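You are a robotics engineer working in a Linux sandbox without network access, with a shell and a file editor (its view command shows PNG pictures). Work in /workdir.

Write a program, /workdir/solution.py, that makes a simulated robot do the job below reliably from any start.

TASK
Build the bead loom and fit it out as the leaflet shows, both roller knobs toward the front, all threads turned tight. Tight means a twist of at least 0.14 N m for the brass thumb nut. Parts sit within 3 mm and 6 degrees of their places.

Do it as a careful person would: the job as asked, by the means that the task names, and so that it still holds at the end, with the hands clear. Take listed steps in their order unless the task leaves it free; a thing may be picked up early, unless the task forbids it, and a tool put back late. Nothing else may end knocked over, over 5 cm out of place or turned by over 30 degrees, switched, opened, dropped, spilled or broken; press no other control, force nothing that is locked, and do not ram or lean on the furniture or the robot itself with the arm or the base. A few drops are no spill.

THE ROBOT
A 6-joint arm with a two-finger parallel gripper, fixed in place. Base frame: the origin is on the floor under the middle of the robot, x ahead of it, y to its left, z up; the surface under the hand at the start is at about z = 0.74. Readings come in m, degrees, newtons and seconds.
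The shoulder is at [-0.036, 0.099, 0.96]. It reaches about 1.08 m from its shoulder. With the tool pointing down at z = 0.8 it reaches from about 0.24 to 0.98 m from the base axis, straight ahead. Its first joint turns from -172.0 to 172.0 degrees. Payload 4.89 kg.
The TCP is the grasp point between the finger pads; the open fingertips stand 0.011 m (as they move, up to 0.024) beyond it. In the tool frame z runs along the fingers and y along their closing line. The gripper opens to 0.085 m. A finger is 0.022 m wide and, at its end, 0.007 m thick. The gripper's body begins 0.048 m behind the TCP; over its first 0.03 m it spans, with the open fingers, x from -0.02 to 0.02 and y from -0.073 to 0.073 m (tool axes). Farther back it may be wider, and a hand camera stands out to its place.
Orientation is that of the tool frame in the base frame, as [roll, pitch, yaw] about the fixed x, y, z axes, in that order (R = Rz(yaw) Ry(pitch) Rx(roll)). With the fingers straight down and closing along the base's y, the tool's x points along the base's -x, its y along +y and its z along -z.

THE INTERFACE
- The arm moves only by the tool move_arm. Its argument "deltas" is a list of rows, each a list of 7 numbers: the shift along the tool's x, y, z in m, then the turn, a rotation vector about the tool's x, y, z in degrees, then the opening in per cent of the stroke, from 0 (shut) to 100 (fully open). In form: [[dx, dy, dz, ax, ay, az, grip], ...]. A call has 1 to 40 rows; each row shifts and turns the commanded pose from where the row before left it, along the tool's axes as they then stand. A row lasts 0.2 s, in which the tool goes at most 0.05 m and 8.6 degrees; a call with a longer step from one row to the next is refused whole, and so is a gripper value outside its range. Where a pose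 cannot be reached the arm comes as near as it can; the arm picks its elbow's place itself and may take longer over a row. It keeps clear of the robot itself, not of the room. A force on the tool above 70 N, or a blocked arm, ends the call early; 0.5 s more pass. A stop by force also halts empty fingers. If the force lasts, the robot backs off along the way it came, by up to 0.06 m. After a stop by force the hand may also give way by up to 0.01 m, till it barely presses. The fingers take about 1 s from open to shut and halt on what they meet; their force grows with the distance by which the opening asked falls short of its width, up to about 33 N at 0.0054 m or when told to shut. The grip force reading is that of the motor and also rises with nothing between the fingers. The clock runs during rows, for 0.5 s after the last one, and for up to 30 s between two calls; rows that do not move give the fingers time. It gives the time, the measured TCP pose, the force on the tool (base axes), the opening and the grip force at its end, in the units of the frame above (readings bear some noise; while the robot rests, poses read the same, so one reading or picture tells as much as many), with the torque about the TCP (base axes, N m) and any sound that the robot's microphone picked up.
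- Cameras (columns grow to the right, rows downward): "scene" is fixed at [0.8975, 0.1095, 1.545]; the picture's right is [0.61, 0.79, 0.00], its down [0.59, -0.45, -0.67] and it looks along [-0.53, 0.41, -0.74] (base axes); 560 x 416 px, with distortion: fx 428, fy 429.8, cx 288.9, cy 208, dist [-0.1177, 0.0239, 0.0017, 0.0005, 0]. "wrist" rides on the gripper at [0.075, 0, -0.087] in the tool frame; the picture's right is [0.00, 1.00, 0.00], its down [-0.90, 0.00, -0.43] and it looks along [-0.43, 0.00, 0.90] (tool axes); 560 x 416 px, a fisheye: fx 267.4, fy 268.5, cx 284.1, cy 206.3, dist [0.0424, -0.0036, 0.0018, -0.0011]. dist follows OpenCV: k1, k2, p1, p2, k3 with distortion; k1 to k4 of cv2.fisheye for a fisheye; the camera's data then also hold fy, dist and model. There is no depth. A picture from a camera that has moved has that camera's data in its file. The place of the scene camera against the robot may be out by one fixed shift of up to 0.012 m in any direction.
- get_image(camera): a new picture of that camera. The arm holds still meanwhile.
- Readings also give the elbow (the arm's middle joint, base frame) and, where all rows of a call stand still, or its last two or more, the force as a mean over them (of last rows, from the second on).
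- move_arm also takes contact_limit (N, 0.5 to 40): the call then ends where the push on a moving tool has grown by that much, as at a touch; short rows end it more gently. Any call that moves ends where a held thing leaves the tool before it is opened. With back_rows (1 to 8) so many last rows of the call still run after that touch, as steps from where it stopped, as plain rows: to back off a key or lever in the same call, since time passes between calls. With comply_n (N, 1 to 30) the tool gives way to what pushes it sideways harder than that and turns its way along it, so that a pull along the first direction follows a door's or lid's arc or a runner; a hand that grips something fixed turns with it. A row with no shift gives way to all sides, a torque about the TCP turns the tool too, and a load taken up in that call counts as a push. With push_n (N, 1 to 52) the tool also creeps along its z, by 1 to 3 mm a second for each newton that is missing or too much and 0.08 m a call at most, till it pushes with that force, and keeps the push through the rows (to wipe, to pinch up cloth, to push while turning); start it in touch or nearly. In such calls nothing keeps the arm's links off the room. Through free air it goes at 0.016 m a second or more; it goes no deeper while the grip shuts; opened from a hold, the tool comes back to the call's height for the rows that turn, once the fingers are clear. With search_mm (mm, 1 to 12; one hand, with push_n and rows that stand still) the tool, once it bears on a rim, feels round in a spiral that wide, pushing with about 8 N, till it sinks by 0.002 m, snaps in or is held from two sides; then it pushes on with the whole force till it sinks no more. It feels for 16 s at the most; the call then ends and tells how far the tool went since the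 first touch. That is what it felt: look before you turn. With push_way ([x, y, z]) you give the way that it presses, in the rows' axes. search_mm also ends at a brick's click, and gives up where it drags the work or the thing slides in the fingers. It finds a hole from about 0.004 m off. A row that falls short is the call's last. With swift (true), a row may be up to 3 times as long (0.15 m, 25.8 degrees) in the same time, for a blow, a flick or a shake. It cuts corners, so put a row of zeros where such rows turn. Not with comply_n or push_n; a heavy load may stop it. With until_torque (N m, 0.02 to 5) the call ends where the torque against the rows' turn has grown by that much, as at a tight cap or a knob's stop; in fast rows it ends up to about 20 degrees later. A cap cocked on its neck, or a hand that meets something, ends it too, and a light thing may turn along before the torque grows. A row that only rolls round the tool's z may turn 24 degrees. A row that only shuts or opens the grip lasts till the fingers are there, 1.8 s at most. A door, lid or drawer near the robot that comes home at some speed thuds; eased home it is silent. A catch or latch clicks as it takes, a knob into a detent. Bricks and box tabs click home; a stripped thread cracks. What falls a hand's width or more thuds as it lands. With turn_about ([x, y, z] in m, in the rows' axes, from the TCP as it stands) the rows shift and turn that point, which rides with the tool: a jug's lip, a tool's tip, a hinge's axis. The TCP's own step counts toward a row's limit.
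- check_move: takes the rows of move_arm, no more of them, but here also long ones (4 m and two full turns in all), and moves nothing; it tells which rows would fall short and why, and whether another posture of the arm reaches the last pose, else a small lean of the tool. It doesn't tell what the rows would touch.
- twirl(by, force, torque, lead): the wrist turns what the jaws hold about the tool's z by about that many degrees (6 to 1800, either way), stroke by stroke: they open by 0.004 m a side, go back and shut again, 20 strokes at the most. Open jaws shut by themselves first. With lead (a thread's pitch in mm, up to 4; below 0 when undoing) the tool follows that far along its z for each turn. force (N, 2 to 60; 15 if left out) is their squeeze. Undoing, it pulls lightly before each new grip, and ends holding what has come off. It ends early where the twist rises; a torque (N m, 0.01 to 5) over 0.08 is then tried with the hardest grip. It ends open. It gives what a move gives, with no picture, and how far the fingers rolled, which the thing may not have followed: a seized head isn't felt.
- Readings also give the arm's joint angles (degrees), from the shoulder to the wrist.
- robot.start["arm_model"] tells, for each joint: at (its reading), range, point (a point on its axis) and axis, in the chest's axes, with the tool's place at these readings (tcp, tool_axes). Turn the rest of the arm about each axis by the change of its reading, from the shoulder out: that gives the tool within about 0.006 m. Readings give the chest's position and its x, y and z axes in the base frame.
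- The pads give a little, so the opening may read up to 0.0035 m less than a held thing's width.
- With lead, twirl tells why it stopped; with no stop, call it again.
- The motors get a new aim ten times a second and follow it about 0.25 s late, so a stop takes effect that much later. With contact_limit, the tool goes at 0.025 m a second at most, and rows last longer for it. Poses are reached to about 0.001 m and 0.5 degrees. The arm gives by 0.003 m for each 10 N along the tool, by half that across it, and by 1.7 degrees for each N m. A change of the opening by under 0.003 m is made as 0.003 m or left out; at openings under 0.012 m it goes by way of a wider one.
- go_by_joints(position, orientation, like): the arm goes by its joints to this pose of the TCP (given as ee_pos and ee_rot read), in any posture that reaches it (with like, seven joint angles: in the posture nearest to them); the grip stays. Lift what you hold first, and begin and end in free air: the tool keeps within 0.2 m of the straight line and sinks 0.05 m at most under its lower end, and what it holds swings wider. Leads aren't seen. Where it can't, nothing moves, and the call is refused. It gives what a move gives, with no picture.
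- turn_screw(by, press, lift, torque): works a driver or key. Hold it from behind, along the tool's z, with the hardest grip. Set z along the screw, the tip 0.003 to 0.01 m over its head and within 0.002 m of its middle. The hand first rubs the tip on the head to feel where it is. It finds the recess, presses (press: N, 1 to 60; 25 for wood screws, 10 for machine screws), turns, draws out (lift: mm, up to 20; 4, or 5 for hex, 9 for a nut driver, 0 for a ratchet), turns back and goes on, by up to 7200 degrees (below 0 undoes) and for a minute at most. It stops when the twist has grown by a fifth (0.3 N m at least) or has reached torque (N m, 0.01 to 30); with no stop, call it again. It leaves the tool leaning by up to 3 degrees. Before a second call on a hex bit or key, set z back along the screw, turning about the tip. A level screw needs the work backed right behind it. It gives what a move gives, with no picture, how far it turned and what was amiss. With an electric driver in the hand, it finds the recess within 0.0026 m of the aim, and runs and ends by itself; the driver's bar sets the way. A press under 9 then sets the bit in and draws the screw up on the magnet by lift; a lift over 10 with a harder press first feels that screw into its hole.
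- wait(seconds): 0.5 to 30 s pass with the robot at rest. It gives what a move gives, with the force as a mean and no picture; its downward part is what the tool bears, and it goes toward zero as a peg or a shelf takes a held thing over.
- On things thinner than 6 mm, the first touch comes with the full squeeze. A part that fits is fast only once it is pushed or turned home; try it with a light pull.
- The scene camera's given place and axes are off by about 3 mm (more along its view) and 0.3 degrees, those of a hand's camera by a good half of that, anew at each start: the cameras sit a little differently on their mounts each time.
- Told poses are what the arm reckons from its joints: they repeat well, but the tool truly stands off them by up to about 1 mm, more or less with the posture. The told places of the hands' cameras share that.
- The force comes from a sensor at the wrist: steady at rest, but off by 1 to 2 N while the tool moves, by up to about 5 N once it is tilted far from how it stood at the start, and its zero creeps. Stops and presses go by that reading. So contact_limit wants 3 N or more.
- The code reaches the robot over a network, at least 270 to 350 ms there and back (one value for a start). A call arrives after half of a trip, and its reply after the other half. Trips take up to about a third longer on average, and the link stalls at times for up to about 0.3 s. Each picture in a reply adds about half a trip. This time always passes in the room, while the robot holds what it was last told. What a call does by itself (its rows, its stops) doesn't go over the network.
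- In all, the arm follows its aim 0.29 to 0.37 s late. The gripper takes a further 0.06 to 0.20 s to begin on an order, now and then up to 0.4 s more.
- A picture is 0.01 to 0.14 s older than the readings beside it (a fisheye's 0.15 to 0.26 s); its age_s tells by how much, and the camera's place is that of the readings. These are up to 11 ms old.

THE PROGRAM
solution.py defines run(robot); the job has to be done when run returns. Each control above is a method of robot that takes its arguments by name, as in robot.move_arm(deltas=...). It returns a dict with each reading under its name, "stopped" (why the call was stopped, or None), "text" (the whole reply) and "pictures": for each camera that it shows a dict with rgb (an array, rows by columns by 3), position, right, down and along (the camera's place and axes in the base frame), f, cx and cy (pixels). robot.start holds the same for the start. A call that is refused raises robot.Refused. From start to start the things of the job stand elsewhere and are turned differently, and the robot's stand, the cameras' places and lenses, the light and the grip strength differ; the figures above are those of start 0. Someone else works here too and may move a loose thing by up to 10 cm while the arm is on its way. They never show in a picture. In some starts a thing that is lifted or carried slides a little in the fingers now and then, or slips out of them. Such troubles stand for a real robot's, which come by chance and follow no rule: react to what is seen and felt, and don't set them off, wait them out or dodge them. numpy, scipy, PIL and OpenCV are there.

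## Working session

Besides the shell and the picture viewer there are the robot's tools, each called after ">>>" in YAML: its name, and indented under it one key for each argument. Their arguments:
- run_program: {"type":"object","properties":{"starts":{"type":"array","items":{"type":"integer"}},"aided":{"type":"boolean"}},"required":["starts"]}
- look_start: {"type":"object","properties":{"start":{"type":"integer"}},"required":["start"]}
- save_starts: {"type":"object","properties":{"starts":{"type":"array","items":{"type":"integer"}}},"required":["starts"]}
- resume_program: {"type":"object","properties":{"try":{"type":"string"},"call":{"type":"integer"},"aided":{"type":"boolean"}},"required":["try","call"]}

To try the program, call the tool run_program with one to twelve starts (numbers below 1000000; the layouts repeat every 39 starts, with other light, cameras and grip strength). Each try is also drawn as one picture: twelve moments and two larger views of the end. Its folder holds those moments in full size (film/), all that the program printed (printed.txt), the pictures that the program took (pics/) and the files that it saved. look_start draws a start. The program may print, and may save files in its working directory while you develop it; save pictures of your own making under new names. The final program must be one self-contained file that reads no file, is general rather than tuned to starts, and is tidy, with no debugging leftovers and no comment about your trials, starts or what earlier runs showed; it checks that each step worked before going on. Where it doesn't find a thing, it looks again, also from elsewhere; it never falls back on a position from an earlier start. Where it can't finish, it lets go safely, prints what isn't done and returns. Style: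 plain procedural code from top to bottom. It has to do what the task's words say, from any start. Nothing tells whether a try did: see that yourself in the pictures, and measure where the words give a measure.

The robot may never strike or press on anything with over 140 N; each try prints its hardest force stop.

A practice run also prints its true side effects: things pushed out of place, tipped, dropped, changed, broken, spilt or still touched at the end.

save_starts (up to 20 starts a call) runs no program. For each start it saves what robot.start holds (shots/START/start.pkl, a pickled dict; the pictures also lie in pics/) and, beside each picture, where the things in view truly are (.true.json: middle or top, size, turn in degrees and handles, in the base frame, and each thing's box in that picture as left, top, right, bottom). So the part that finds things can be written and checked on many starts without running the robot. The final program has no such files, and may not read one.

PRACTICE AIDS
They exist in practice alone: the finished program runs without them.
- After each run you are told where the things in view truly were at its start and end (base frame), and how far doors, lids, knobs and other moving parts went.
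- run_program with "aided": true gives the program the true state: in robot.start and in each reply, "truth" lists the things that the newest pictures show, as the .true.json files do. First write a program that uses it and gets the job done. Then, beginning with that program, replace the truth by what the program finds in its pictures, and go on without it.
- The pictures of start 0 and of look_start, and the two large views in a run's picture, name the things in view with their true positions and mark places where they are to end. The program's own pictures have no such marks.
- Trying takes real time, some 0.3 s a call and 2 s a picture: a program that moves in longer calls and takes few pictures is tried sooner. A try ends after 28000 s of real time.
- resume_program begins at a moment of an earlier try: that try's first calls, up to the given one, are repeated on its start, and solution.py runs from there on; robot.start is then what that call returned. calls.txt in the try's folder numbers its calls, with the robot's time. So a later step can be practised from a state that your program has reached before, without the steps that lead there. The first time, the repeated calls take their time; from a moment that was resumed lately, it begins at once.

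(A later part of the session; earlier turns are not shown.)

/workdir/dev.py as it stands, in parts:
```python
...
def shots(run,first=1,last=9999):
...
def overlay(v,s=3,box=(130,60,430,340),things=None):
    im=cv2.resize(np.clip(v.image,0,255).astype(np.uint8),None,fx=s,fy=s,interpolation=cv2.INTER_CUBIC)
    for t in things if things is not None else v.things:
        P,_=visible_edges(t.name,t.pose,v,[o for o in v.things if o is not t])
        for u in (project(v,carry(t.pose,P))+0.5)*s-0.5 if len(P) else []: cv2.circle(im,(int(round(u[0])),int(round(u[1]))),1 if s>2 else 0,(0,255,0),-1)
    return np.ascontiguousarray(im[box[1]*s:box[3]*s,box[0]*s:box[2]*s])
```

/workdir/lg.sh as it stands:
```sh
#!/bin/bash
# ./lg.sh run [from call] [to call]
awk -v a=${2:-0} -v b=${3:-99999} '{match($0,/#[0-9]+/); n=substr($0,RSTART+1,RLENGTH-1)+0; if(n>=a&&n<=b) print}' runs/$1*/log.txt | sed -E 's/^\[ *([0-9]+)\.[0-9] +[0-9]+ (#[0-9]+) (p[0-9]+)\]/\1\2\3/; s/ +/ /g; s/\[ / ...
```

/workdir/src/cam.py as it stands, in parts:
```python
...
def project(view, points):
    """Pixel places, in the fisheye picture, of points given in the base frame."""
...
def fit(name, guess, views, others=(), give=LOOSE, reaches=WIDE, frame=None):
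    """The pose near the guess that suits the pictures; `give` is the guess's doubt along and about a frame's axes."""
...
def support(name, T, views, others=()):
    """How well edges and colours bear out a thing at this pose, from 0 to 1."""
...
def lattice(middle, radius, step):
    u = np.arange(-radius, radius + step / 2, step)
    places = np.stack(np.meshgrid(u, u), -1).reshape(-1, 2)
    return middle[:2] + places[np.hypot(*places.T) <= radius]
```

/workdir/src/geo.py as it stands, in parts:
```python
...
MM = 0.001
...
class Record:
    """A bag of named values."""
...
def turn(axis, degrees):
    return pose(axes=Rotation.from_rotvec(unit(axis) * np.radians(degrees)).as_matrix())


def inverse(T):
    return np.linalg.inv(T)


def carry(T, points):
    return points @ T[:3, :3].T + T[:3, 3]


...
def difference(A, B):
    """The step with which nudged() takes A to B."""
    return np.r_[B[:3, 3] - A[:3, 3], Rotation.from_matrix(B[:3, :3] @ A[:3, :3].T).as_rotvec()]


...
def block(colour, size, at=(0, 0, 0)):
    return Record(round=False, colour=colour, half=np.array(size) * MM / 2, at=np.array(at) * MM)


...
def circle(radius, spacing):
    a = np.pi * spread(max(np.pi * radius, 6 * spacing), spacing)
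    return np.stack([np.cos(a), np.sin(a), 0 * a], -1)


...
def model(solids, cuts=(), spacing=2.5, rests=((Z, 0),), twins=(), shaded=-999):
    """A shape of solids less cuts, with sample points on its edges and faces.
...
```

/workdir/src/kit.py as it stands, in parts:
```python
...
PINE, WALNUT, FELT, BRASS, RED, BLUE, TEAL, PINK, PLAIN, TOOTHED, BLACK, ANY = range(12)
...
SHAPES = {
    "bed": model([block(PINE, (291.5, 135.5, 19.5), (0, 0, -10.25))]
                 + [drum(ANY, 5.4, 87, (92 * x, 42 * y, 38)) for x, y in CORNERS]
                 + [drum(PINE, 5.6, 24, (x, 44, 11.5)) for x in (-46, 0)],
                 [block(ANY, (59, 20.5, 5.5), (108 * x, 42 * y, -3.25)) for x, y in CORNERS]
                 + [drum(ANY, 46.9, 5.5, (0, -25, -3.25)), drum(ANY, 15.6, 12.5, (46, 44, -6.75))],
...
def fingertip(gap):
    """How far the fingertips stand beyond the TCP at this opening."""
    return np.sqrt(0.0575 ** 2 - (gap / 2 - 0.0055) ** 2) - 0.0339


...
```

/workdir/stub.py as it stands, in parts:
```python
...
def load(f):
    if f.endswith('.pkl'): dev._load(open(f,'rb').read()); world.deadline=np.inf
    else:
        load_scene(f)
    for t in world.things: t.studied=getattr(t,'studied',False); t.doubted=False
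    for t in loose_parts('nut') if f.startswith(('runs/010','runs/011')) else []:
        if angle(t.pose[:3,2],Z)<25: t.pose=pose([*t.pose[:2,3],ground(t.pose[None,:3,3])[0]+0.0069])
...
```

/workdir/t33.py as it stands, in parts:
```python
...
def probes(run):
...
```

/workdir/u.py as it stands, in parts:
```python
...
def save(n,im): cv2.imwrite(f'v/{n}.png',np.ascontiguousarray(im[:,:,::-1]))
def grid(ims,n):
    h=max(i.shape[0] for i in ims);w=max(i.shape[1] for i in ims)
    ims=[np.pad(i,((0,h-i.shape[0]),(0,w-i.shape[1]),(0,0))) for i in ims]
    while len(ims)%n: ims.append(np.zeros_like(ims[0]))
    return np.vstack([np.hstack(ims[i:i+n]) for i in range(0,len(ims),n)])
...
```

View /workdir/v/a.png

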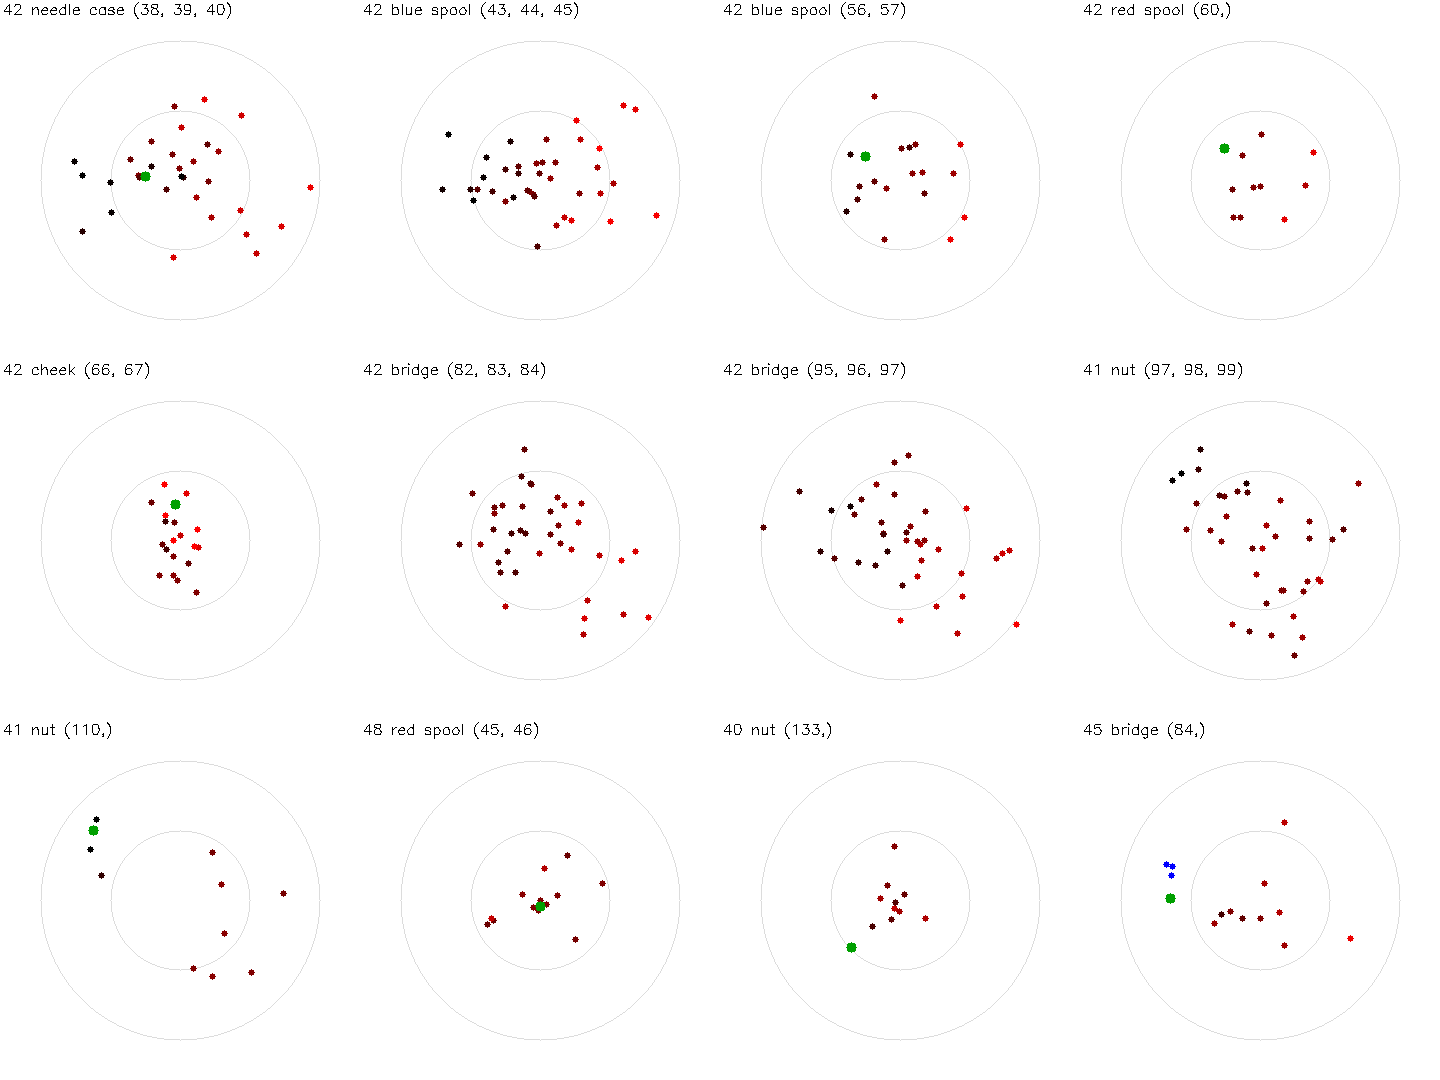

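```bash
cd /workdir && cat src/geo.py | sed -n 1,235p
```

```text
import itertools
import time

import cv2
import numpy as np
from scipy.spatial import cKDTree
from scipy.spatial.distance import cdist
from scipy.spatial.transform import Rotation

MM = 0.001
X, Y, Z = np.eye(3)


class Record:
    """A bag of named values."""

    def __init__(self, **values):
        vars(self).update(values)


class Setback(Exception):
    """A step did not work out; the text says why."""


# ---------------------------------------------------------------- poses (4 x 4 matrices)

def unit(v):
    v = np.asarray(v, float)
    return v / (np.linalg.norm(v, axis=-1, keepdims=True) + 1e-12)


def pose(place=(0, 0, 0), axes=np.eye(3)):
    T = np.eye(4)
    T[:3, :3], T[:3, 3] = axes, place
    return T


def shift(x=0.0, y=0.0, z=0.0):
    return pose((x, y, z))


def raised(T, height):
    return shift(z=height) @ T


def turn(axis, degrees):
    return pose(axes=Rotation.from_rotvec(unit(axis) * np.radians(degrees)).as_matrix())


def inverse(T):
    return np.linalg.inv(T)


def carry(T, points):
    return points @ T[:3, :3].T + T[:3, 3]


def nudged(T, step):
    """T shifted by step[:3] and turned about its own origin by step[3:], in outer axes."""
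    return pose(T[:3, 3] + step[:3], Rotation.from_rotvec(step[3:]).as_matrix() @ T[:3, :3])


def difference(A, B):
    """The step with which nudged() takes A to B."""
    return np.r_[B[:3, 3] - A[:3, 3], Rotation.from_matrix(B[:3, :3] @ A[:3, :3].T).as_rotvec()]


def distance(A, B):
    return np.linalg.norm(A[:3, 3] - B[:3, 3])


def angle(a, b):
    return np.degrees(np.arccos(np.clip(unit(a) @ unit(b), -1, 1)))


def swing(a, b):
    """The shortest turn that takes direction a to direction b."""
    axis = np.cross(a, b)
    return turn(axis if np.linalg.norm(axis) > 1e-9 else np.cross(a, [0.6, 0.5, 0.6]), angle(a, b))


def bearing(v):
    return np.degrees(np.arctan2(v[1], v[0]))


# ---------------------------------------------------------------- solid models

def block(colour, size, at=(0, 0, 0)):
    return Record(round=False, colour=colour, half=np.array(size) * MM / 2, at=np.array(at) * MM)


def drum(colour, width, length, at=(0, 0, 0)):
    return Record(round=True, colour=colour, half=np.array([width, width, length]) * MM / 2,
                  at=np.array(at) * MM)


def depth_outside(piece, points):
    """Signed distance of points from a block or drum."""
    d = points - piece.at
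    if piece.round:
        q = np.stack([np.hypot(d[..., 0], d[..., 1]), np.abs(d[..., 2])], -1) - piece.half[1:]
    else:
        q = np.abs(d) - piece.half
    return np.linalg.norm(np.maximum(q, 0), axis=-1) + np.minimum(q.max(-1), 0)


def clearance(shape, points):
    """Signed distance of points, given in the shape's axes, from its material."""
    d = np.min([depth_outside(p, points) for p in shape.solids], 0)
    for cut in shape.cuts:
        d = np.maximum(d, -depth_outside(cut, points))
    return d


def spread(half, spacing):
    n = max(1, round(2 * half / spacing))
    return (np.arange(n) + 0.5) * 2 / n - 1


def circle(radius, spacing):
    a = np.pi * spread(max(np.pi * radius, 6 * spacing), spacing)
    return np.stack([np.cos(a), np.sin(a), 0 * a], -1)


def piece_edges(piece, spacing):
    """Rows of (point in units of the half sizes, one face's normal, the other's)."""
    if piece.round:
        return [(r + s * Z, r, s * Z) for s in (-1, 1) for r in circle(piece.half[0], spacing)]
    rows = []
    for k, s, t in itertools.product(range(3), (-1, 1), (-1, 1)):
        along, a, b = np.roll(np.eye(3), -k, 0)
        rows += [(u * along + s * a + t * b, s * a, t * b) for u in spread(piece.half[k], spacing)]
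    return rows


def piece_faces(piece, spacing):
    """Rows of (point in units of the half sizes, normal)."""
    rows = []
    for k, s in itertools.product((2,) if piece.round else range(3), (-1, 1)):
        normal, a, b = np.roll(np.eye(3), -k, 0)
        rows += [(s * normal + u * a + v * b, s * normal)
                 for u in spread(piece.half @ a, spacing) for v in spread(piece.half @ b, spacing)
                 if not piece.round or np.hypot(u, v) < 0.9]
    if piece.round:
        rows += [(r + u * Z, r) for u in spread(piece.half[2], spacing)
                 for r in circle(piece.half[0], spacing)]
    return rows


def model(solids, cuts=(), spacing=2.5, rests=((Z, 0),), twins=(), shaded=-999):
    """A shape of solids less cuts, with sample points on its edges and faces.

    rests: each way it may lie, as (its axis that points up, the turn after which it looks alike).
    twins: the axes about which half a turn changes only details of its look.
    shaded: the height below which its edges are lost in its shadow.
    """
    shape = Record(solids=solids, cuts=list(cuts), spacing=spacing * MM, rests=rests, templates={},
                   twins=[np.eye(4)] + [turn(axis, 180) for axis in twins])
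    edges, faces, colours = [], [], []
    for piece in shape.solids + shape.cuts:
        at, a, b = np.array(piece_edges(piece, shape.spacing)).transpose(1, 0, 2)
        points = piece.at + piece.half * at
        filled = sum(clearance(shape, points + 0.1 * MM * (s * a + t * b)) < 0
                     for s in (-1, 1) for t in (-1, 1))
        keep = (filled == 1) | (filled == 2) & (piece.half[2] < 0.1 * MM)
        edges.append(np.hstack([points, np.cross(a, b)])[keep & (points[:, 2] > shaded * MM)])
    for piece in solids:
        at, normals = np.array(piece_faces(piece, 1.6 * shape.spacing)).transpose(1, 0, 2)
        points = piece.at + piece.half * at
        keep = (clearance(shape, points + 0.03 * MM * normals) > 0) \
            & (clearance(shape, points - 0.03 * MM * normals) < 0)
        faces.append(np.hstack([points, normals])[keep])
        colours += [piece.colour] * keep.sum()
    shape.edges, shape.tangents = np.hsplit(np.vstack(edges), 2)
    shape.faces, shape.normals = np.hsplit(np.vstack(faces), 2)
    shape.colours = np.array(colours)
    shape.points = np.vstack([shape.edges, shape.faces])
    shape.core = shape.faces - 2.5 * MM * shape.normals
    shape.core = shape.core[clearance(shape, shape.core) < -2 * MM]
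    shape.radius = np.linalg.norm(shape.points, axis=1).max()
    return shape


def passage(piece, starts, ways):
    """Where rays enter and leave a block or drum, as lengths along them."""
    d = starts - piece.at
    ways = np.where(np.abs(ways) < 1e-9, 1e-9, ways)
    a, b = (-piece.half - d) / ways, (piece.half - d) / ways
    enter, leave = np.minimum(a, b).max(-1), np.maximum(a, b).min(-1)
    if piece.round:
        flat = ways[:, 0] ** 2 + ways[:, 1] ** 2
        middle = -(d[:, 0] * ways[:, 0] + d[:, 1] * ways[:, 1]) / flat
        room = middle ** 2 - (d[:, 0] ** 2 + d[:, 1] ** 2 - piece.half[0] ** 2) / flat
        half = np.sqrt(np.maximum(room, 0))
        enter, leave = np.maximum(enter, middle - half), np.minimum(leave, middle + half)
    return np.maximum(enter, 0), leave


def screened(shape, points, eye):
    """Which points the shape hides from the eye (all in the shape's axes)."""
    ways = unit(eye - points)
    hollows = [passage(cut, points, ways) for cut in shape.cuts]
    hidden = np.zeros(len(points), bool)
    for piece in shape.solids:
        enter, leave = passage(piece, points, ways)
        length = leave - enter
        for a, b in hollows:
            length = length - np.maximum(np.minimum(leave, b) - np.maximum(enter, a), 0)
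        hidden |= length > 0.15 * MM
    return hidden


def outline(shape, eye):
    """Points and directions of the edges and round flanks that the eye sees."""
    points, tangents = [shape.edges], [shape.tangents]
    for piece in shape.solids:
        way = (eye - piece.at) * [1, 1, 0]
        if not piece.round or piece.half[2] < MM or np.linalg.norm(way) < 1.5 * piece.half[0]:
            continue
        c = piece.half[0] / np.linalg.norm(way)
        along = spread(piece.half[2], shape.spacing)[:, None] * Z
        for side in (-1, 1):
            out = c * unit(way) + side * np.sqrt(1 - c * c) * unit([-way[1], way[0], 0])
            points.append(piece.at + piece.half * (along + out))
            tangents.append(0 * along + Z)
    points, tangents = np.vstack(points), np.vstack(tangents)
    seen = ~screened(shape, points, eye)
    return points[seen], tangents[seen]


def facing(shape, eye):
    """Points and colours of the faces that the eye sees."""
    seen = (np.sum(unit(eye - shape.faces) * shape.normals, 1) > 0.3) & (shape.colours != ANY)
    seen[seen] = ~screened(shape, shape.faces[seen], eye)
    return shape.faces[seen], shape.colours[seen]
```

```bash
cd /workdir && cat > t35.py <<'E'
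from dev import *
ims=[]
for r in (42,43):
    S=shots('020_start%d'%r,10,26)
    im=np.median([v.image for v in S.values()],0); v=S[20]; print(v.gap,v.focus,v.centre)
    im=cv2.resize(np.clip(im*1.5,0,255).astype(np.uint8),None,fx=2.5,fy=2.5,interpolation=cv2.INTER_CUBIC)
    z=fingertip(v.gap)
    for s in (-1,1):
        for x in (-.011,.011):
            for y in (0,.007):
                for d in (0,.0375):
                    u=(project(v,carry(v.tool,np.array([x,s*(v.gap/2+y),z-d])))+.5)*2.5-.5; cv2.circle(im,(int(u[0]),int(u[1])),2,(255,0,0),-1)
    ims.append(im[500:])
save('a',grid(ims,1))
E
python3 t35.py
```

```text
0.0852 [267.4 268.5] [284.1 206.3]
0.0853 [267.4 268.5] [284.1 206.3]
```

View /workdir/v/a.png

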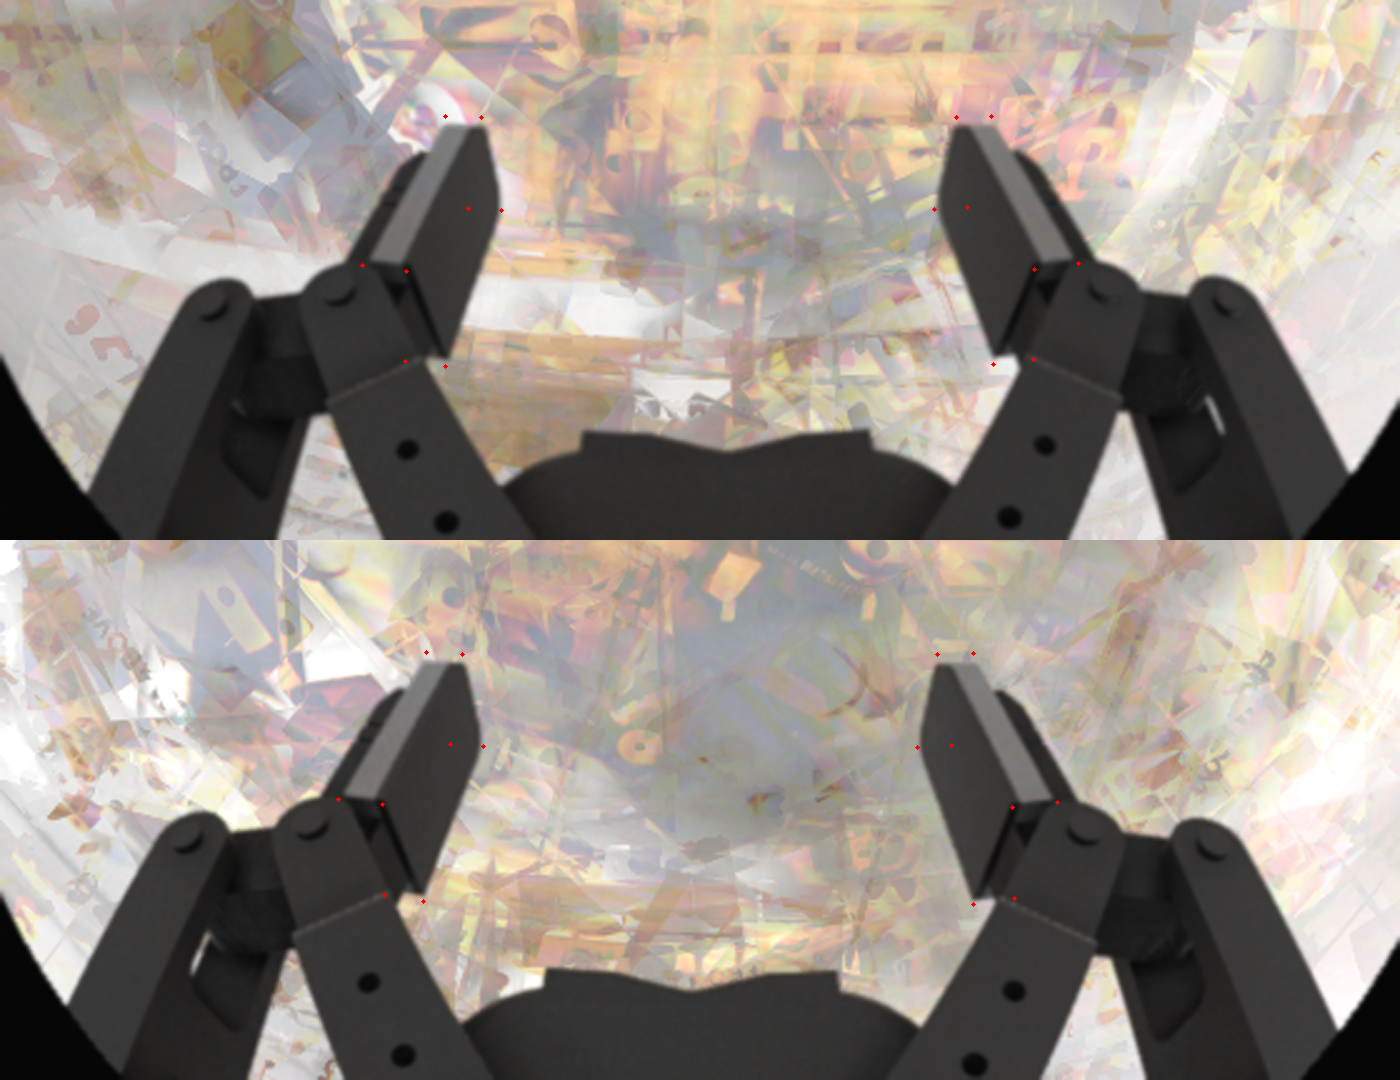

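```bash
cd /workdir && cat > t35.py <<'E'
from dev import *
def pads(gap,w=22,t=7,l=35,dz=1.5,dy=0):
    y=gap/2/MM+dy; z=fingertip(gap)/MM-dz
    return model([block(ANY,(w,t,l),(0,s*(y+t/2),z-l/2)) for s in (-1,1)],[],2)
D={}
for r in sorted(glob.glob('runs/020_*')+glob.glob('runs/014_*')):
    r=r[5:]
    try: S=shots(r,14,22)
    except Exception as e: print(r,e); continue
    V=[v for v in S.values() if v.gap>.084]; v=V[-1]
    v.image=np.mean([x.image for x in V],0); v.free[:]=255
    D[r]=v
pickle.dump({k:vars(v) for k,v in D.items()},open('so/fing.pkl','wb'))
for r,v in D.items():
    SHAPES['pads']=pads(v.gap)
    T=fit('pads',v.tool,[v],[],np.array([.005]*3+[.002]*3),(6,5,4,3,3,2,2,1.5,1.5))
    print(r,'mount',difference(np.eye(4),v.err)*1e3,'pads in tool',difference(np.eye(4),inverse(v.tool)@T)*1e3,round(support('pads',T,[v]),2) if 0 else '')
    v.things=[Record(name='pads',pose=T)]
save('a',grid([overlay(D[k],3,(110,230,460,370)) for k in list(D)[-3:]],1))
E
python3 t35.py
```

```text
014_start15 mount [ 1.0956  0.3074  0.2114 -4.6171  1.8755  2.8485] pads in tool [-0.4482 -0.1613 -0.8778 -0.6408 -0.0566  0.5064] 
014_start19 mount [-0.4807  0.2222  2.3328 -4.353  -1.3595 -1.5421] pads in tool [-0.401  -0.0648 -0.093  -0.2687 -0.1045  0.2055] 
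014_start27 mount [ 0.8627 -0.7993 -1.1409  0.4195  1.44    3.0282] pads in tool [-0.184  -0.1265 -0.0161 -0.0357  0.1678  0.3255] 
014_start7 mount [ 0.1467  1.3005 -0.0825 -3.4192  2.5352  0.3195] pads in tool [-0.3287 -0.0588 -0.649  -0.5398 -0.2593  0.7859] 
020_start40 mount [ 0.4699  2.1655  4.4096 -1.7233  1.75    0.1947] pads in tool [-0.4195 -0.2293 -0.014  -0.2188  0.1592  0.0057] 
020_start41 mount [ 1.1863  1.5776 -2.3897  2.4579  0.6916 -1.2231] pads in tool [-0.4316 -0.1971 -0.9069 -0.1971 -0.2181  0.0842] 
020_start42 mount [-1.5281 -2.7249  1.3087 -1.8331  0.1421 -0.4845] pads in tool [-0.2809  0.1359  0.5332 -0.1994 -0.0235  0.0829] 
020_start43 mount [ 2.002  -1.9307  1.4051 -0.4429  0.9164 -0.0205] pads in tool [-0.2026 -0.0616  0.0153 -0.758  -0.2195  0.7826] 
020_start45 mount [ 0.8557 -0.3316  1.8748 -0.8889  0.8037 -0.5763] pads in tool [-0.278   0.2764  0.0536 -0.2216  0.1042  0.1191] 
020_start47 mount [-1.562   0.1832  2.4082 -0.844   1.5408  1.8498] pads in tool [-0.4672 -0.1925 -0.1995 -0.3689  0.06    0.1377] 
020_start48 mount [ 0.1891 -1.4133  0.8167 -3.0329 -1.9619 -0.5541] pads in tool [-0.4102 -0.0616 -0.0167 -0.3702 -0.0772  0.3167] 
```

View /workdir/v/a.png

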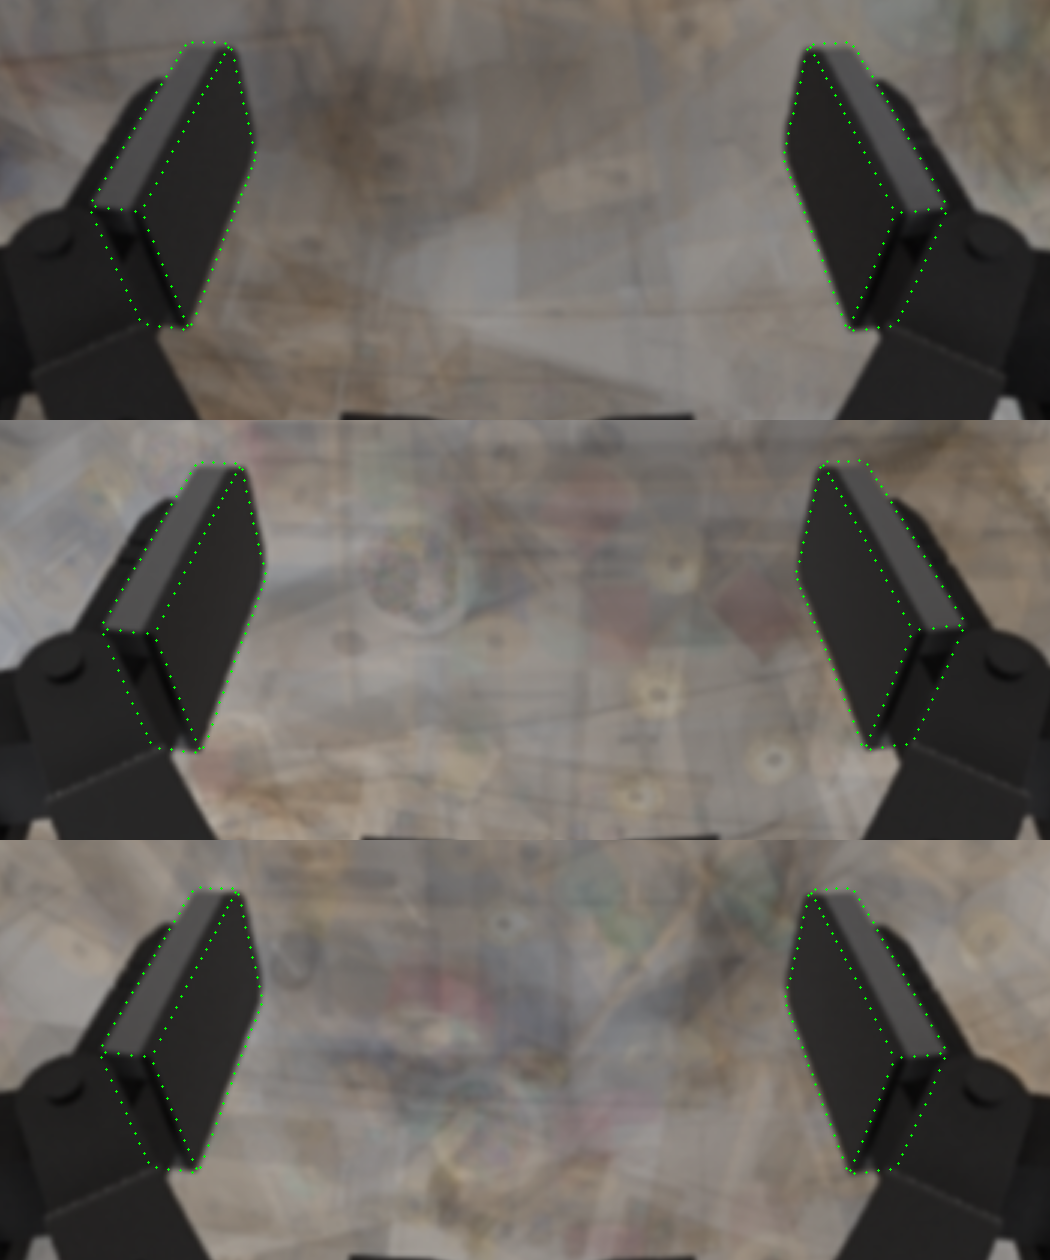

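```bash
cd /workdir && cat > t36.py <<'E'
from t33 import *
from scipy.optimize import least_squares
R=probes('020_start42')
pickle.dump({r:probes('020_start%d'%r) for r in (40,41,42,43,45,47,48)},open('so/probes.pkl','wb'))
B=[(p,P) for n,p,P in R if n=='bridge']
for k in range(0,18,3):
    P=np.vstack([P for p,P in B[k:k+3]])
    A=np.c_[np.ones(len(P)),P[:,0],P[:,1],P[:,3],np.abs(P[:,3])]
    c,res,*_=np.linalg.lstsq(A,P[:,2],rcond=None); print(B[k][0],c,np.sqrt(res/len(P)),P[:,2].min(),P[:,2].max())
P=np.vstack([P for p,P in B]); o=np.argsort(P[:,2]); print(P[o[:25]])
E
python3 t36.py; ./lg.sh 020_start42 440 9999 | grep "PLAN\|hold\|loom" | cut -c1-170 | sed -E 's/\[[^]]*\] \[/[/' | head -50
```

```text
82 [22.3171  0.6927  0.3547  0.2742  0.0672] [0.2311] 21.7 23.3
95 [22.5025  0.6467  0.1833  0.1318  0.1345] [0.3308] 21.5 23.8
112 [22.2653  0.6564  0.3007  0.0632  0.1296] [0.3434] 21.0 23.5
125 [22.2968  0.7887  0.2692  0.2275  0.1784] [0.3728] 20.9 23.6
138 [22.3108  0.6237  0.2728  0.2159  0.1559] [0.2452] 21.3 23.4
151 [22.2947  0.6549  0.3993  0.2642  0.3138] [0.3448] 21.4 23.8
[[-0.7716 -0.4368 20.9    -0.2854]
 [-1.4516 -0.4489 21.      1.2797]
 [-0.4696 -0.2391 21.3     0.0814]
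 [-0.7183 -0.7836 21.3     0.1375]
 [-0.7675 -0.129  21.4    -0.3656]
 [-0.4599  0.1601 21.4    -0.3083]
 [-0.3675 -0.1406 21.5    -0.3198]
 [-0.7141 -0.4796 21.5    -0.0344]
 [-0.4363 -0.8892 21.5     0.7255]
 [-0.9762 -0.4226 21.6    -0.2968]
 [-0.3971  0.111  21.6     0.0802]
 [-0.532  -0.0815 21.7     0.349 ]
 [-1.0382 -0.1918 21.7     1.3312]
 [-0.7479 -0.0448 21.7     1.2765]
 [-0.3289 -0.2959 21.7     0.4292]
 [-0.4026 -0.0889 21.7     0.063 ]
 [-0.9405 -0.067  21.7     1.2338]
 [-0.1445 -0.2061 21.7    -0.384 ]
 [-0.6637  0.0475 21.7    -0.0218]
 [-0.5646 -0.0364 21.7    -0.549 ]
 [-0.2099 -0.3949 21.7     0.0802]
 [-0.9504 -0.4654 21.7     1.2395]
 [-0.5721  0.3679 21.7    -0.5129]
 [-0.1696 -0.2466 21.7    -0.165 ]
 [-0.7074 -0.2822 21.8    -0.0516]]
1126#452p89 review loom .63 [-.3 -1.1 -.1 . . 2.3]
1144#460p93 PLAN True bridge [.1308 .5985 .7538] 3.97 .02 [-16.5 . 21.4236] lean 0 0 [.2501 .5971 .8247]
1165#467p95 hold bridge [-.2 .1 .1 .2 1.5 1.5]
1165#467p95 loom .69 [.6 .9 -.1 -.2 .1 -5.6]
1197#483p96 hold bridge [-. -. . .4 -.1 -1.3]
1197#483p96 loom .68 [-.5 -.1 .2 .1 -.1 3.1]
1230#499p97 hold bridge [-. . . .5 1.1 .4]
1230#499p97 loom .69 [.3 .1 .1 . . -1. ]
1274#518p98 hold bridge [.2 . .1 -.9 -3.6 -1.2]
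1309#534p102 review loom .64 [-.2 -1. -.2 -. .1 3.1]
1326#542p106 PLAN True bridge [.1318 .5998 .7538] 3.97 .02 [-16.5 . 21.4236] lean 0 0 [.2502 .5971 .8247]
1344#550p110 PLAN True bridge [.1317 .5998 .754 ] 3.97 .02 [-16.5 . 21.4236] lean 0 0 [.2502 .5971 .8247]
1369#557p112 hold bridge [-.2 .1 -. 1.4 2.2 -1.1]
1369#557p112 loom .73 [.8 .4 -.1 -.1 -. -3.5]
1402#573p113 hold bridge [-. . . .5 1.6 1.4]
1402#573p113 loom .7 [-.7 .4 .1 -. -.2 1.3]
1435#589p114 hold bridge [-. -. . .8 1.2 -.1]
1435#589p114 loom .69 [.1 .4 -.1 .2 -.1 .6]
1479#608p115 hold bridge [.2 . -. -.3 -2.2 -.5]
1514#623p119 review loom .63 [-.3 -1.1 -.1 . . 1.5]
1531#631p123 PLAN True bridge [.1309 .5985 .7538] 3.97 .02 [-16.5 . 21.4236] lean 0 0 [.2501 .5972 .8246]
1557#639p125 hold bridge [-.4 .1 -.1 1.5 2.5 .5]
1557#639p125 loom .68 [.7 1.1 -. .2 -.1 -1.3]
1590#655p126 hold bridge [-.1 -. . .9 .9 -.1]
1590#655p126 loom .7 [-.2 . .1 . -.1 .9]
1622#671p127 hold bridge [-. . -. .3 .8 .1]
1622#671p127 loom .69 [-.2 -.3 . -. . -2.5]
1666#690p128 hold bridge [.1 -. . -.3 -1.7 -1.2]
1696#704p132 review loom .64 [-.2 -.6 -.1 .1 .1 3. ]
1715#712p136 PLAN True bridge [.1308 .5983 .7538] 3.97 .02 [-16.5 . 21.4236] lean 0 0 [.2502 .5974 .8246]
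1736#719p138 hold bridge [-. .1 . 2.3 2.3 -2.9]
1736#719p138 loom .67 [.4 .7 -.1 .2 . -2.5]
1768#735p139 hold bridge [. . -.1 1.7 1.3 1.3]
1768#735p139 loom .7 [-.2 .1 .2 . -.1 -.5]
1801#751p140 hold bridge [-. -. -. .7 1.3 1.2]
1801#751p140 loom .69 [. .2 -. . .1 2.2]
1845#770p141 hold bridge [.1 -. . -.2 .4 -.3]
1875#784p145 review loom .63 [-.3 -1.1 -.1 -. .1 -.9]
1894#792p149 PLAN True bridge [.1309 .5988 .7538] 3.97 .02 [-16.5 . 21.4236] lean 0 0 [.2502 .5976 .8246]
1915#799p151 hold bridge [-.1 .1 -. 1.4 2.2 .6]
1915#799p151 loom .66 [.6 .9 -. . -.1 -.5]
1947#815p152 hold bridge [-. -. . .9 2.9 -.2]
1947#815p152 loom .69 [-.1 . .2 -. -.2 -1.1]
1980#831p153 hold bridge [-. -. . .3 2.2 . ]
1980#831p153 loom .71 [-.3 . . .1 -.1 .8]
```

```bash
cd /workdir && python3 - <<'E'
import pickle,numpy as np
R=pickle.load(open('so/probes.pkl','rb'))
for r,L in R.items():
    for n,p,P in L:
        if n in('cheek','comb') and len(P)>2 or n=='bridge' and r!=42 and len(P)>2: print(r,n,p,' '.join(f"({x:.1f},{y:.1f},{t:.1f}°){h:.1f}" for x,y,h,t in P).replace('0.','.'))
E
```

```text
40 cheek 60 (.5,.2,-.1°)3.7 (-.1,.2,-.1°)3.8 (-.3,.4,.4°)-.0
40 cheek 66 (-.8,-.0,.2°)3.5 (-.1,.4,-.3°)3.9 (-.3,.4,.3°)3.7 (.0,.4,-.3°)5.6 (-.0,-.4,-.3°)5.7 (-.1,.1,.7°)3.8 (.4,.0,-.7°)4.1 (.1,.1,-.2°)3.7 (-.2,-.3,1.2°)4.5 (.4,-.1,-1.3°)4.3 (-.3,-.0,-.1°)-.2
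40 comb 144 (-1.0,1.1,-.1°)5.3 (-.5,.6,-.1°)4.2 (-.1,-.2,-.1°)4.7 (-.2,-.2,-.2°)-1.4
40 comb 175 (-.5,-.0,.3°)6.8 (.0,-.3,-.3°)6.7 (.5,.4,.2°).1
41 cheek 47 (-.8,-.2,.0°)3.2 (.3,-.1,.0°)4.9 (-.4,-.2,.0°)3.7 (-.2,.4,-.4°)5.2 (.5,.2,.2°)3.9 (-.5,-.0,.6°)3.4 (.4,.1,-.9°)4.3 (.1,-.2,-.4°)4.4 (-.3,-.3,1.5°)3.9 (.5,.4,-1.1°)4.4 (-.4,-.0,-.5°)4.3 (.2,.1,1.5°)4.0 (.4,-.3,-1.5°)4.5
41 cheek 48 (.1,.1,-.1°)85.3 (-.1,-.1,.3°)84.5 (-.4,-.1,.3°)84.7 (.1,-.2,-.7°)85.1 (.5,.4,-.1°)85.6 (-1.1,-.1,.9°)3.9 (-.4,-.2,.9°)3.9 (-1.3,-.2,.9°)3.4 (-.9,.6,.5°)-.3
41 cheek 51 (.0,-.2,-.0°)28.6 (-.0,-.6,-.0°)5.1 (.1,-.1,-.0°)3.5 (-1.0,.0,.5°)3.6 (.4,-.1,-.5°)3.7 (.4,-.3,.1°)3.9 (-.6,.2,.5°)3.5 (.4,.0,-.9°)4.3 (.3,-.4,.1°)4.2 (-.2,.2,1.6°)4.4 (.5,-.5,-1.3°)4.5 (-.4,-.2,-.3°)-.1
41 cheek 62 (.4,.1,.2°)3.7 (.1,-.1,-.3°)2.9 (.2,.1,.1°)-.7
41 bridge 94 (-.8,.3,-.0°)22.5 (.4,.3,-.0°)22.7 (.5,-.3,-.0°)22.7 (-.7,-.6,-.0°)-.6
42 cheek 63 (-.3,.8,-.1°)53.1 (.2,.4,-.1°)3.5 (.1,.3,-.1°)3.3 (-.4,-.1,.4°)-.4
42 cheek 66 (-.3,.5,.0°)4.3 (-.1,.5,.0°)4.4 (-.1,.2,.0°)4.3 (-.3,.1,-.5°)4.1 (-.1,-.2,.1°)4.1 (.1,.3,.5°)4.0 (-.0,.6,-.9°)4.3 (.2,-.1,.1°)5.8 (.0,-.1,1.5°)5.0 (.3,.1,-1.6°)5.2 (-.2,-.4,.0°)6.6 (.2,.7,1.5°)4.3 (.1,-.7,-1.4°)5.3
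42 cheek 67 (-.2,-.8,-.5°)85.6 (-.1,.0,.0°)7.9 (.2,.1,.0°)9.3 (-.2,.1,.1°)3.7 (-.2,-.3,.6°)3.6 (-.4,-.5,.0°)4.1 (-.1,-.5,.1°)-.1
42 cheek 73 (.4,-.1,-.2°)84.8 (.2,-.2,-.2°)3.8 (.0,-.4,.3°).0
43 cheek 53 (.2,.5,-.5°)85.0 (.2,.0,.0°)3.7 (.3,-.1,.0°)-.1
43 bridge 87 (.2,.7,.1°)22.7 (-.3,.5,.1°)22.1 (.3,-.3,.2°)22.1 (.8,-1.0,-.3°)22.9 (-1.0,.6,.2°)8.1 (-.7,.7,-.4°)9.2 (-.1,.6,.1°)11.1 (-.6,.6,.3°)11.6 (-.1,1.3,-.3°)11.0 (.9,.5,.4°)6.6 (.2,.4,.9°)8.2 (.7,.2,1.1°)4.8 (.5,.2,.5°)-.4
45 cheek 63 (-.6,.7,-.3°)38.6 (-.1,.3,.3°)3.2 (-.3,.7,-.3°)-.5
45 bridge 84 (-.2,.3,-.1°)22.7 (-.5,.2,-.1°)22.4 (.3,.2,.4°)23.5 (.0,.3,-.5°)23.0 (.1,-.2,.0°)23.4 (-.4,.2,1.0°)23.0 (.3,.7,-1.0°)23.3 (.3,-1.1,-.4°)23.6 (-.7,.3,1.7°)23.3 (1.3,.5,-1.3°)24.1 (-1.3,-.5,-.1°)4.6 (-1.2,-.5,-.1°)6.4 (-1.3,-.4,-.1°)7.2 (-1.3,-.0,-.5°)-.0
48 cheek 64 (.1,.5,.2°)66.4 (.1,-.6,.2°)63.8 (.1,.1,-.4°)62.1 (.0,-.2,-.4°)52.7 (-.6,1.0,-.4°)49.4 (-.3,1.0,.1°)33.0 (-.0,.3,-.5°)17.0 (-.3,.4,.0°).3
48 cheek 67 (.2,-.5,.2°)3.3 (.7,-.4,-.2°)3.5 (.3,-.3,.3°)-.2
48 bridge 76 (-.2,.2,-.2°)22.7 (-.2,.1,.2°)22.0 (-.4,.2,.1°)22.7 (.8,.5,-.5°)23.8 (-.5,-.7,.1°).7
```

```bash
cd /workdir && cat > t37.py <<'E'
from dev import *
rng=np.random.default_rng(0)
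def likely_hole(felt,prior=1.5,noise=0.35,deep=3,wide=1.5,ex=0.5,exw=1.0):
    spots=lattice(0*X,3.5,0.2); felt=np.array(felt)
    miss=cdist(spots,felt[:,:2])
    rims=felt[:,2]+deep*np.exp(-miss/wide)
    cost=len(felt)*rims.var(1)/noise**2/2+np.sum(spots**2,1)/prior**2/2+exw*np.exp(-(miss/ex)**2).sum(1)
    return spots[cost.argmin()]
def trial(method,cap,R,sig,flat=False,**k):
    c=rng.normal(size=2)*sig; felt=[]; p=np.zeros(2)
    for t in range(39):
        q=p+rng.normal(size=2)*0.35; e=np.linalg.norm(q-c)
        if e<cap: return t+1
        d=0 if flat else R-np.sqrt(max(0,R*R-max(0,R+cap-e)**2))
        felt.append((*q,-d+rng.normal()*0.3))
        if len(felt)==13: felt=[];p=np.zeros(2);continue
        n=len(felt)
        p=0.4*np.sqrt(n-1)*turn(Z,137.5*(n-1))[:2,0] if method=='old' else likely_hole(felt,**k)+(method=='jit')*0.3*turn(Z,137.5*n)[:2,0]
    return 99
def rate(m,**k):
    out=[]
    for cap,R,sig,flat in ((.6,2.8,.7,0),(.6,2.8,1.3,0),(.35,2.8,1.0,0),(.6,1.2,1.0,0),(.6,2.8,.8,1)):
        n=np.array([trial(m,cap,R,sig,flat,**k) for _ in range(250)]); out.append(f"{np.minimum(n,39).mean():.1f}/{(n>13).mean():.2f}/{(n>39).mean():.2f}")
    print(m,k,*out)
rate('old');rate('new');rate('jit');rate('new',exw=2);rate('new',exw=3,ex=.6);rate('new',exw=2,noise=.5);rate('new',exw=2,prior=1.0);rate('new',exw=2,deep=2,wide=1.2);rate('new',exw=2,deep=2,wide=1.2,prior=1)
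E
time python3 t37.py
```

```text
old {} 7.2/0.13/0.02 20.0/0.51/0.32 22.7/0.60/0.37 14.0/0.33/0.19 9.4/0.20/0.07
new {} 3.6/0.00/0.00 7.4/0.07/0.02 7.5/0.07/0.00 10.7/0.25/0.06 12.6/0.36/0.13
jit {} 3.4/0.00/0.00 7.5/0.08/0.03 9.5/0.15/0.02 10.1/0.22/0.05 11.2/0.30/0.13
new {'exw': 2} 3.6/0.00/0.00 6.3/0.04/0.01 8.5/0.07/0.00 9.3/0.22/0.06 12.7/0.38/0.13
new {'exw': 3, 'ex': 0.6} 3.4/0.00/0.00 6.1/0.03/0.01 8.3/0.08/0.00 8.7/0.21/0.02 10.8/0.36/0.07
new {'exw': 2, 'noise': 0.5} 3.4/0.00/0.00 6.4/0.04/0.02 8.1/0.08/0.01 8.3/0.15/0.04 10.2/0.30/0.06
new {'exw': 2, 'prior': 1.0} 3.3/0.00/0.00 7.7/0.09/0.03 8.2/0.09/0.01 8.2/0.17/0.04 10.8/0.30/0.08
new {'exw': 2, 'deep': 2, 'wide': 1.2} 3.5/0.00/0.00 7.1/0.08/0.02 8.0/0.09/0.00 8.5/0.16/0.05 10.1/0.29/0.07
new {'exw': 2, 'deep': 2, 'wide': 1.2, 'prior': 1} 3.5/0.00/0.00 8.3/0.10/0.04 8.3/0.08/0.01 8.7/0.15/0.06 9.4/0.22/0.05
real	0m16.272s
user	0m16.237s
sys	0m0.028s
```

```bash
cd /workdir && grep -n "SETBACK\|CHECKPOINT" runs/020_start48/log.txt | cut -c1-110 | tail -12; ./lg.sh 020_start48 330 460 | grep -v "off aim" | cut -c1-190
```

```text
139:[ 581.2  2230 #233 p68] CHECKPOINT 8 rss 428 cpu 99
150:[ 617.3  2356 #246 p71] CHECKPOINT 9 rss 428 cpu 100
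161:[ 649.3  2460 #258 p74] CHECKPOINT 10 rss 428 cpu 101
175:[ 691.4  2659 #274 p77] CHECKPOINT 11 rss 428 cpu 102
185:[ 726.1  2817 #286 p80] CHECKPOINT 12 rss 428 cpu 103
206:[ 840.1  4383 #319 p84] CHECKPOINT 13 rss 428 cpu 106
217:[ 869.9  4481 #332 p87] CHECKPOINT 14 rss 428 cpu 108
227:[ 897.5  4581 #344 p90] CHECKPOINT 15 rss 428 cpu 110
236:[ 942.9  4695 #358 p95] SETBACK the arm did not arrive (stopped in row 8: the held thing left the tool; th
254:[1075.1  5039 #404 p110] CHECKPOINT 16 rss 428 cpu 140
268:[1137.1  5291 #427 p117] CHECKPOINT 17 rss 428 cpu 144
291:[1237.8  5619 #468 p128] CHECKPOINT 18 rss 428 cpu 151
869#332p87 loom .73 [-.3 -.4 .1 . -.6 -.6]
869#332p87 seated nut .64 [-. .3 -.2 -7.3 -3.8 . ]
869#332p87 CHECKPOINT 14 rss 428 cpu 108
869#332p87 PLAN True nut [.6256 .4617 .7549] 3.1 .022 [-. -. 20.8364] lean 0 0 [.415 .6544 .8374]
876#334p88 pick nut .64 [.1 -.1 . -. -.2 . ]
876#334p88 twins [.65 .39]
882#336p88 gap .0211 .022 [-.6 .1 -.6 4.8 5.8 -1.2]
887#339p89 hold nut [.52 .09 .24 .23 .09 .24 .54 .55 .55 .55 .32 .25 .21 .55] [-.4 -.1 -.2 -.1 -.3 . ]
887#339p89 loom .65 [.3 .2 -.1 -.1 .2 1.6]
893#341p89 lowered [-.1 .2 -.3 7.2 -.2 -5. ] [1.5, 1.8, .5]
897#344p90 loom .65 [-.4 .1 -. -. .1 1.6]
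897#344p90 seated nut .62 [-.1 -.2 -.2 2.3 3.5 -. ]
897#344p90 CHECKPOINT 15 rss 428 cpu 110
897#344p90 PLAN False nut [.503 .7291 .7487] 3.31 .022 [.5837 -. 19.6334] lean 1 15 [.0949 .6727 .755 ]
921#352p94 close nut [.6597 .6652] [-.2099 .0801 .8455] 17
921#352p94 PLAN False nut [.5028 .7292 .7495] 3.31 .022 [.5837 -. 19.6334] lean 2 15 [.0949 .6727 .755 ]
932#354p95 pick nut .63 [.5 -.3 -. -.1 .1 -5.1]
932#354p95 twins [.63 .37]
938#356p95 gap .0216 .022 [-.7 -.4 1.2 2. -.3 8.9]
942#358p95 stopped: stopped in row 8: the held thing left the tool; the commanded pose is now the measured one [.5, .0, .3]
942#358p95 short: time: 942.9 | ee_pos: [.3849, .7441, .854] | ee_rot: [175.2, .5, -63.0] | contact_force: [.5, .0, .3] | torque: [.02, .08, .0] | finger_gap: .0 | grip_f
942#358p95 SETBACK the arm did not arrive (stopped in row 8: the held thing left the tool; the commanded pose is now the measured one)
968#372p99 review loom .67 [-.5 -.3 -.1 .1 -. -1.1]
968#372p99 seat nut [. . .] [-.6 -2.8 14.4 61.8 -85.3 1225.9]
995#381p103 found nut .52 [.4193 .7016 .745 ] 7
995#381p103 PLAN False nut [.4193 .7016 .745 ] 1.49 .022 [-. -. 24.3364] lean 7 0 [.0944 .6724 .755 ]
1029#390p107 close nut [.5534 .5569] [-.5075 .0113 -.9361] 0
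1029#390p107 PLAN True nut [.4188 .7016 .7441] 2.07 .022 [-. -. 22.8364] lean 0 0 [.4145 .5707 .8372]
1046#393p108 pick nut .45 [.1 -.3 . -.2 . . ]
1046#393p108 twins [.45 .46]
1052#395p108 gap .0216 .022 [.5 .4 .5 -3.2 -.2 -3.6]
1064#399p109 hold nut [.41 .42 .19 .22 .29 .16 .42 .42 .42 .42 .3 .3 .25 .26] [.4 -. .2 -.1 -.3 . ]
1064#399p109 loom .72 [.2 .2 -. -.1 -. -1.2]
1070#401p109 lowered [.5 .9 -5.4 .1 -4.1 1. ] [.1, .1, -.4]
1075#404p110 loom .67 [.5 .1 . .1 .2 .9]
1075#404p110 seated nut .38 [.2 -.2 -1.3 3.8 13. -.1]
1075#404p110 CHECKPOINT 16 rss 428 cpu 140
1075#404p110 PLAN True comb [.6692 .5891 .7591] 4.95 .006 [-. . 24.0456] lean 0 0 [.4152 .613 .8342]
1097#413p114 close comb [.752 .752] [-.1502 .1434 .1365] 0
1097#413p114 PLAN True comb [.6691 .5892 .7592] 4.95 .006 [-. . 24.0456] lean 0 0 [.4152 .613 .8342]
1113#416p115 pick comb .73 [.1 -.2 . . -.2 -5.7]
1119#418p115 gap .0061 .006 [. -.1 .3 .7 2.9 -. ]
1124#421p116 hold comb [.48 .48 .43 .45 .4 .52 .52 .52 .51 .45 .21 .55 .47 .37] [.1 . . -1.5 .1 .2]
1124#421p116 loom .6 [-.6 -.3 -.1 . -.5 2.4]
1124#421p116 host .64 [.4 -.6 . .1 . -.1]
1129#423p116 lowered [.3 .4 6.3 -1.5 3.4 -.6] [-.1, .2, .5]
1132#424p116 lowered [. .2 . 2.1 -3.6 -.6] [.3, .2, 1.1]
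1137#427p117 loom .63 [.3 .4 .2 -.2 -.2 .1]
1137#427p117 seated comb .76 [-.4 .2 1.1 -8. -17.8 1.4]
1137#427p117 CHECKPOINT 17 rss 428 cpu 144
1137#427p117 PLAN False comb [.7228 .4686 .7423] 1.67 .048 [21.6667 -. 2.4766] lean 5 15 [.1069 .4929 .751 ]
1155#436p121 close comb [.6884 .6884] [1.6117 -.1686 .7035] 90
1155#436p121 PLAN False comb [.7244 .4685 .743 ] 3.51 .048 [18.5426 -. 4. ] lean 0 0 [.1069 .4929 .751 ]
1163#438p122 pick comb .78 [.1 .4 -.1 . -.5 .1]
1169#440p122 gap .048 .048 [.4 -.1 1. 2.3 -4.4 -6.9]
1177#443p123 hold comb [.71 .71 .31 .33 .5 .32 .5 .57 .51 .53 .52 .71 .51 .49] [-. -. .1 .3 .7 -.3]
1181#444p123 down [.4 .8 -. 6.6 -.1 -3.2]
1185#446p123 PLAN False comb [.1069 .4929 .751 ] .29 .048 [21.3395 -. 12.3204] lean 30 60 [.1069 .4929 .7591]
1189#448p124 pick comb .78 [.5 .9 .1 -.2 .3 -5.2]
1195#450p124 gap .048 .048 [-.2 .5 .3 -.5 -5.1 -.9]
1202#453p125 hold comb [.67 .69 .34 .29 .35 .22 .51 .7 .7 .7 .51 .49 .69 .69] [-.2 . -.1 -.1 2.4 . ]
1206#454p125 down [-.5 .6 -.3 -5.9 -2.7 -2.3]
1210#456p125 PLAN True comb [.1069 .4929 .7591] 4.95 .006 [-. . 24.0456] lean 0 0 [.2309 .6127 .8343]
1215#458p126 pick comb .78 [.1 .1 . -.1 .1 -10.1]
1221#460p126 gap .0061 .006 [.2 .1 .1 5.5 -1. 6.6]
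```

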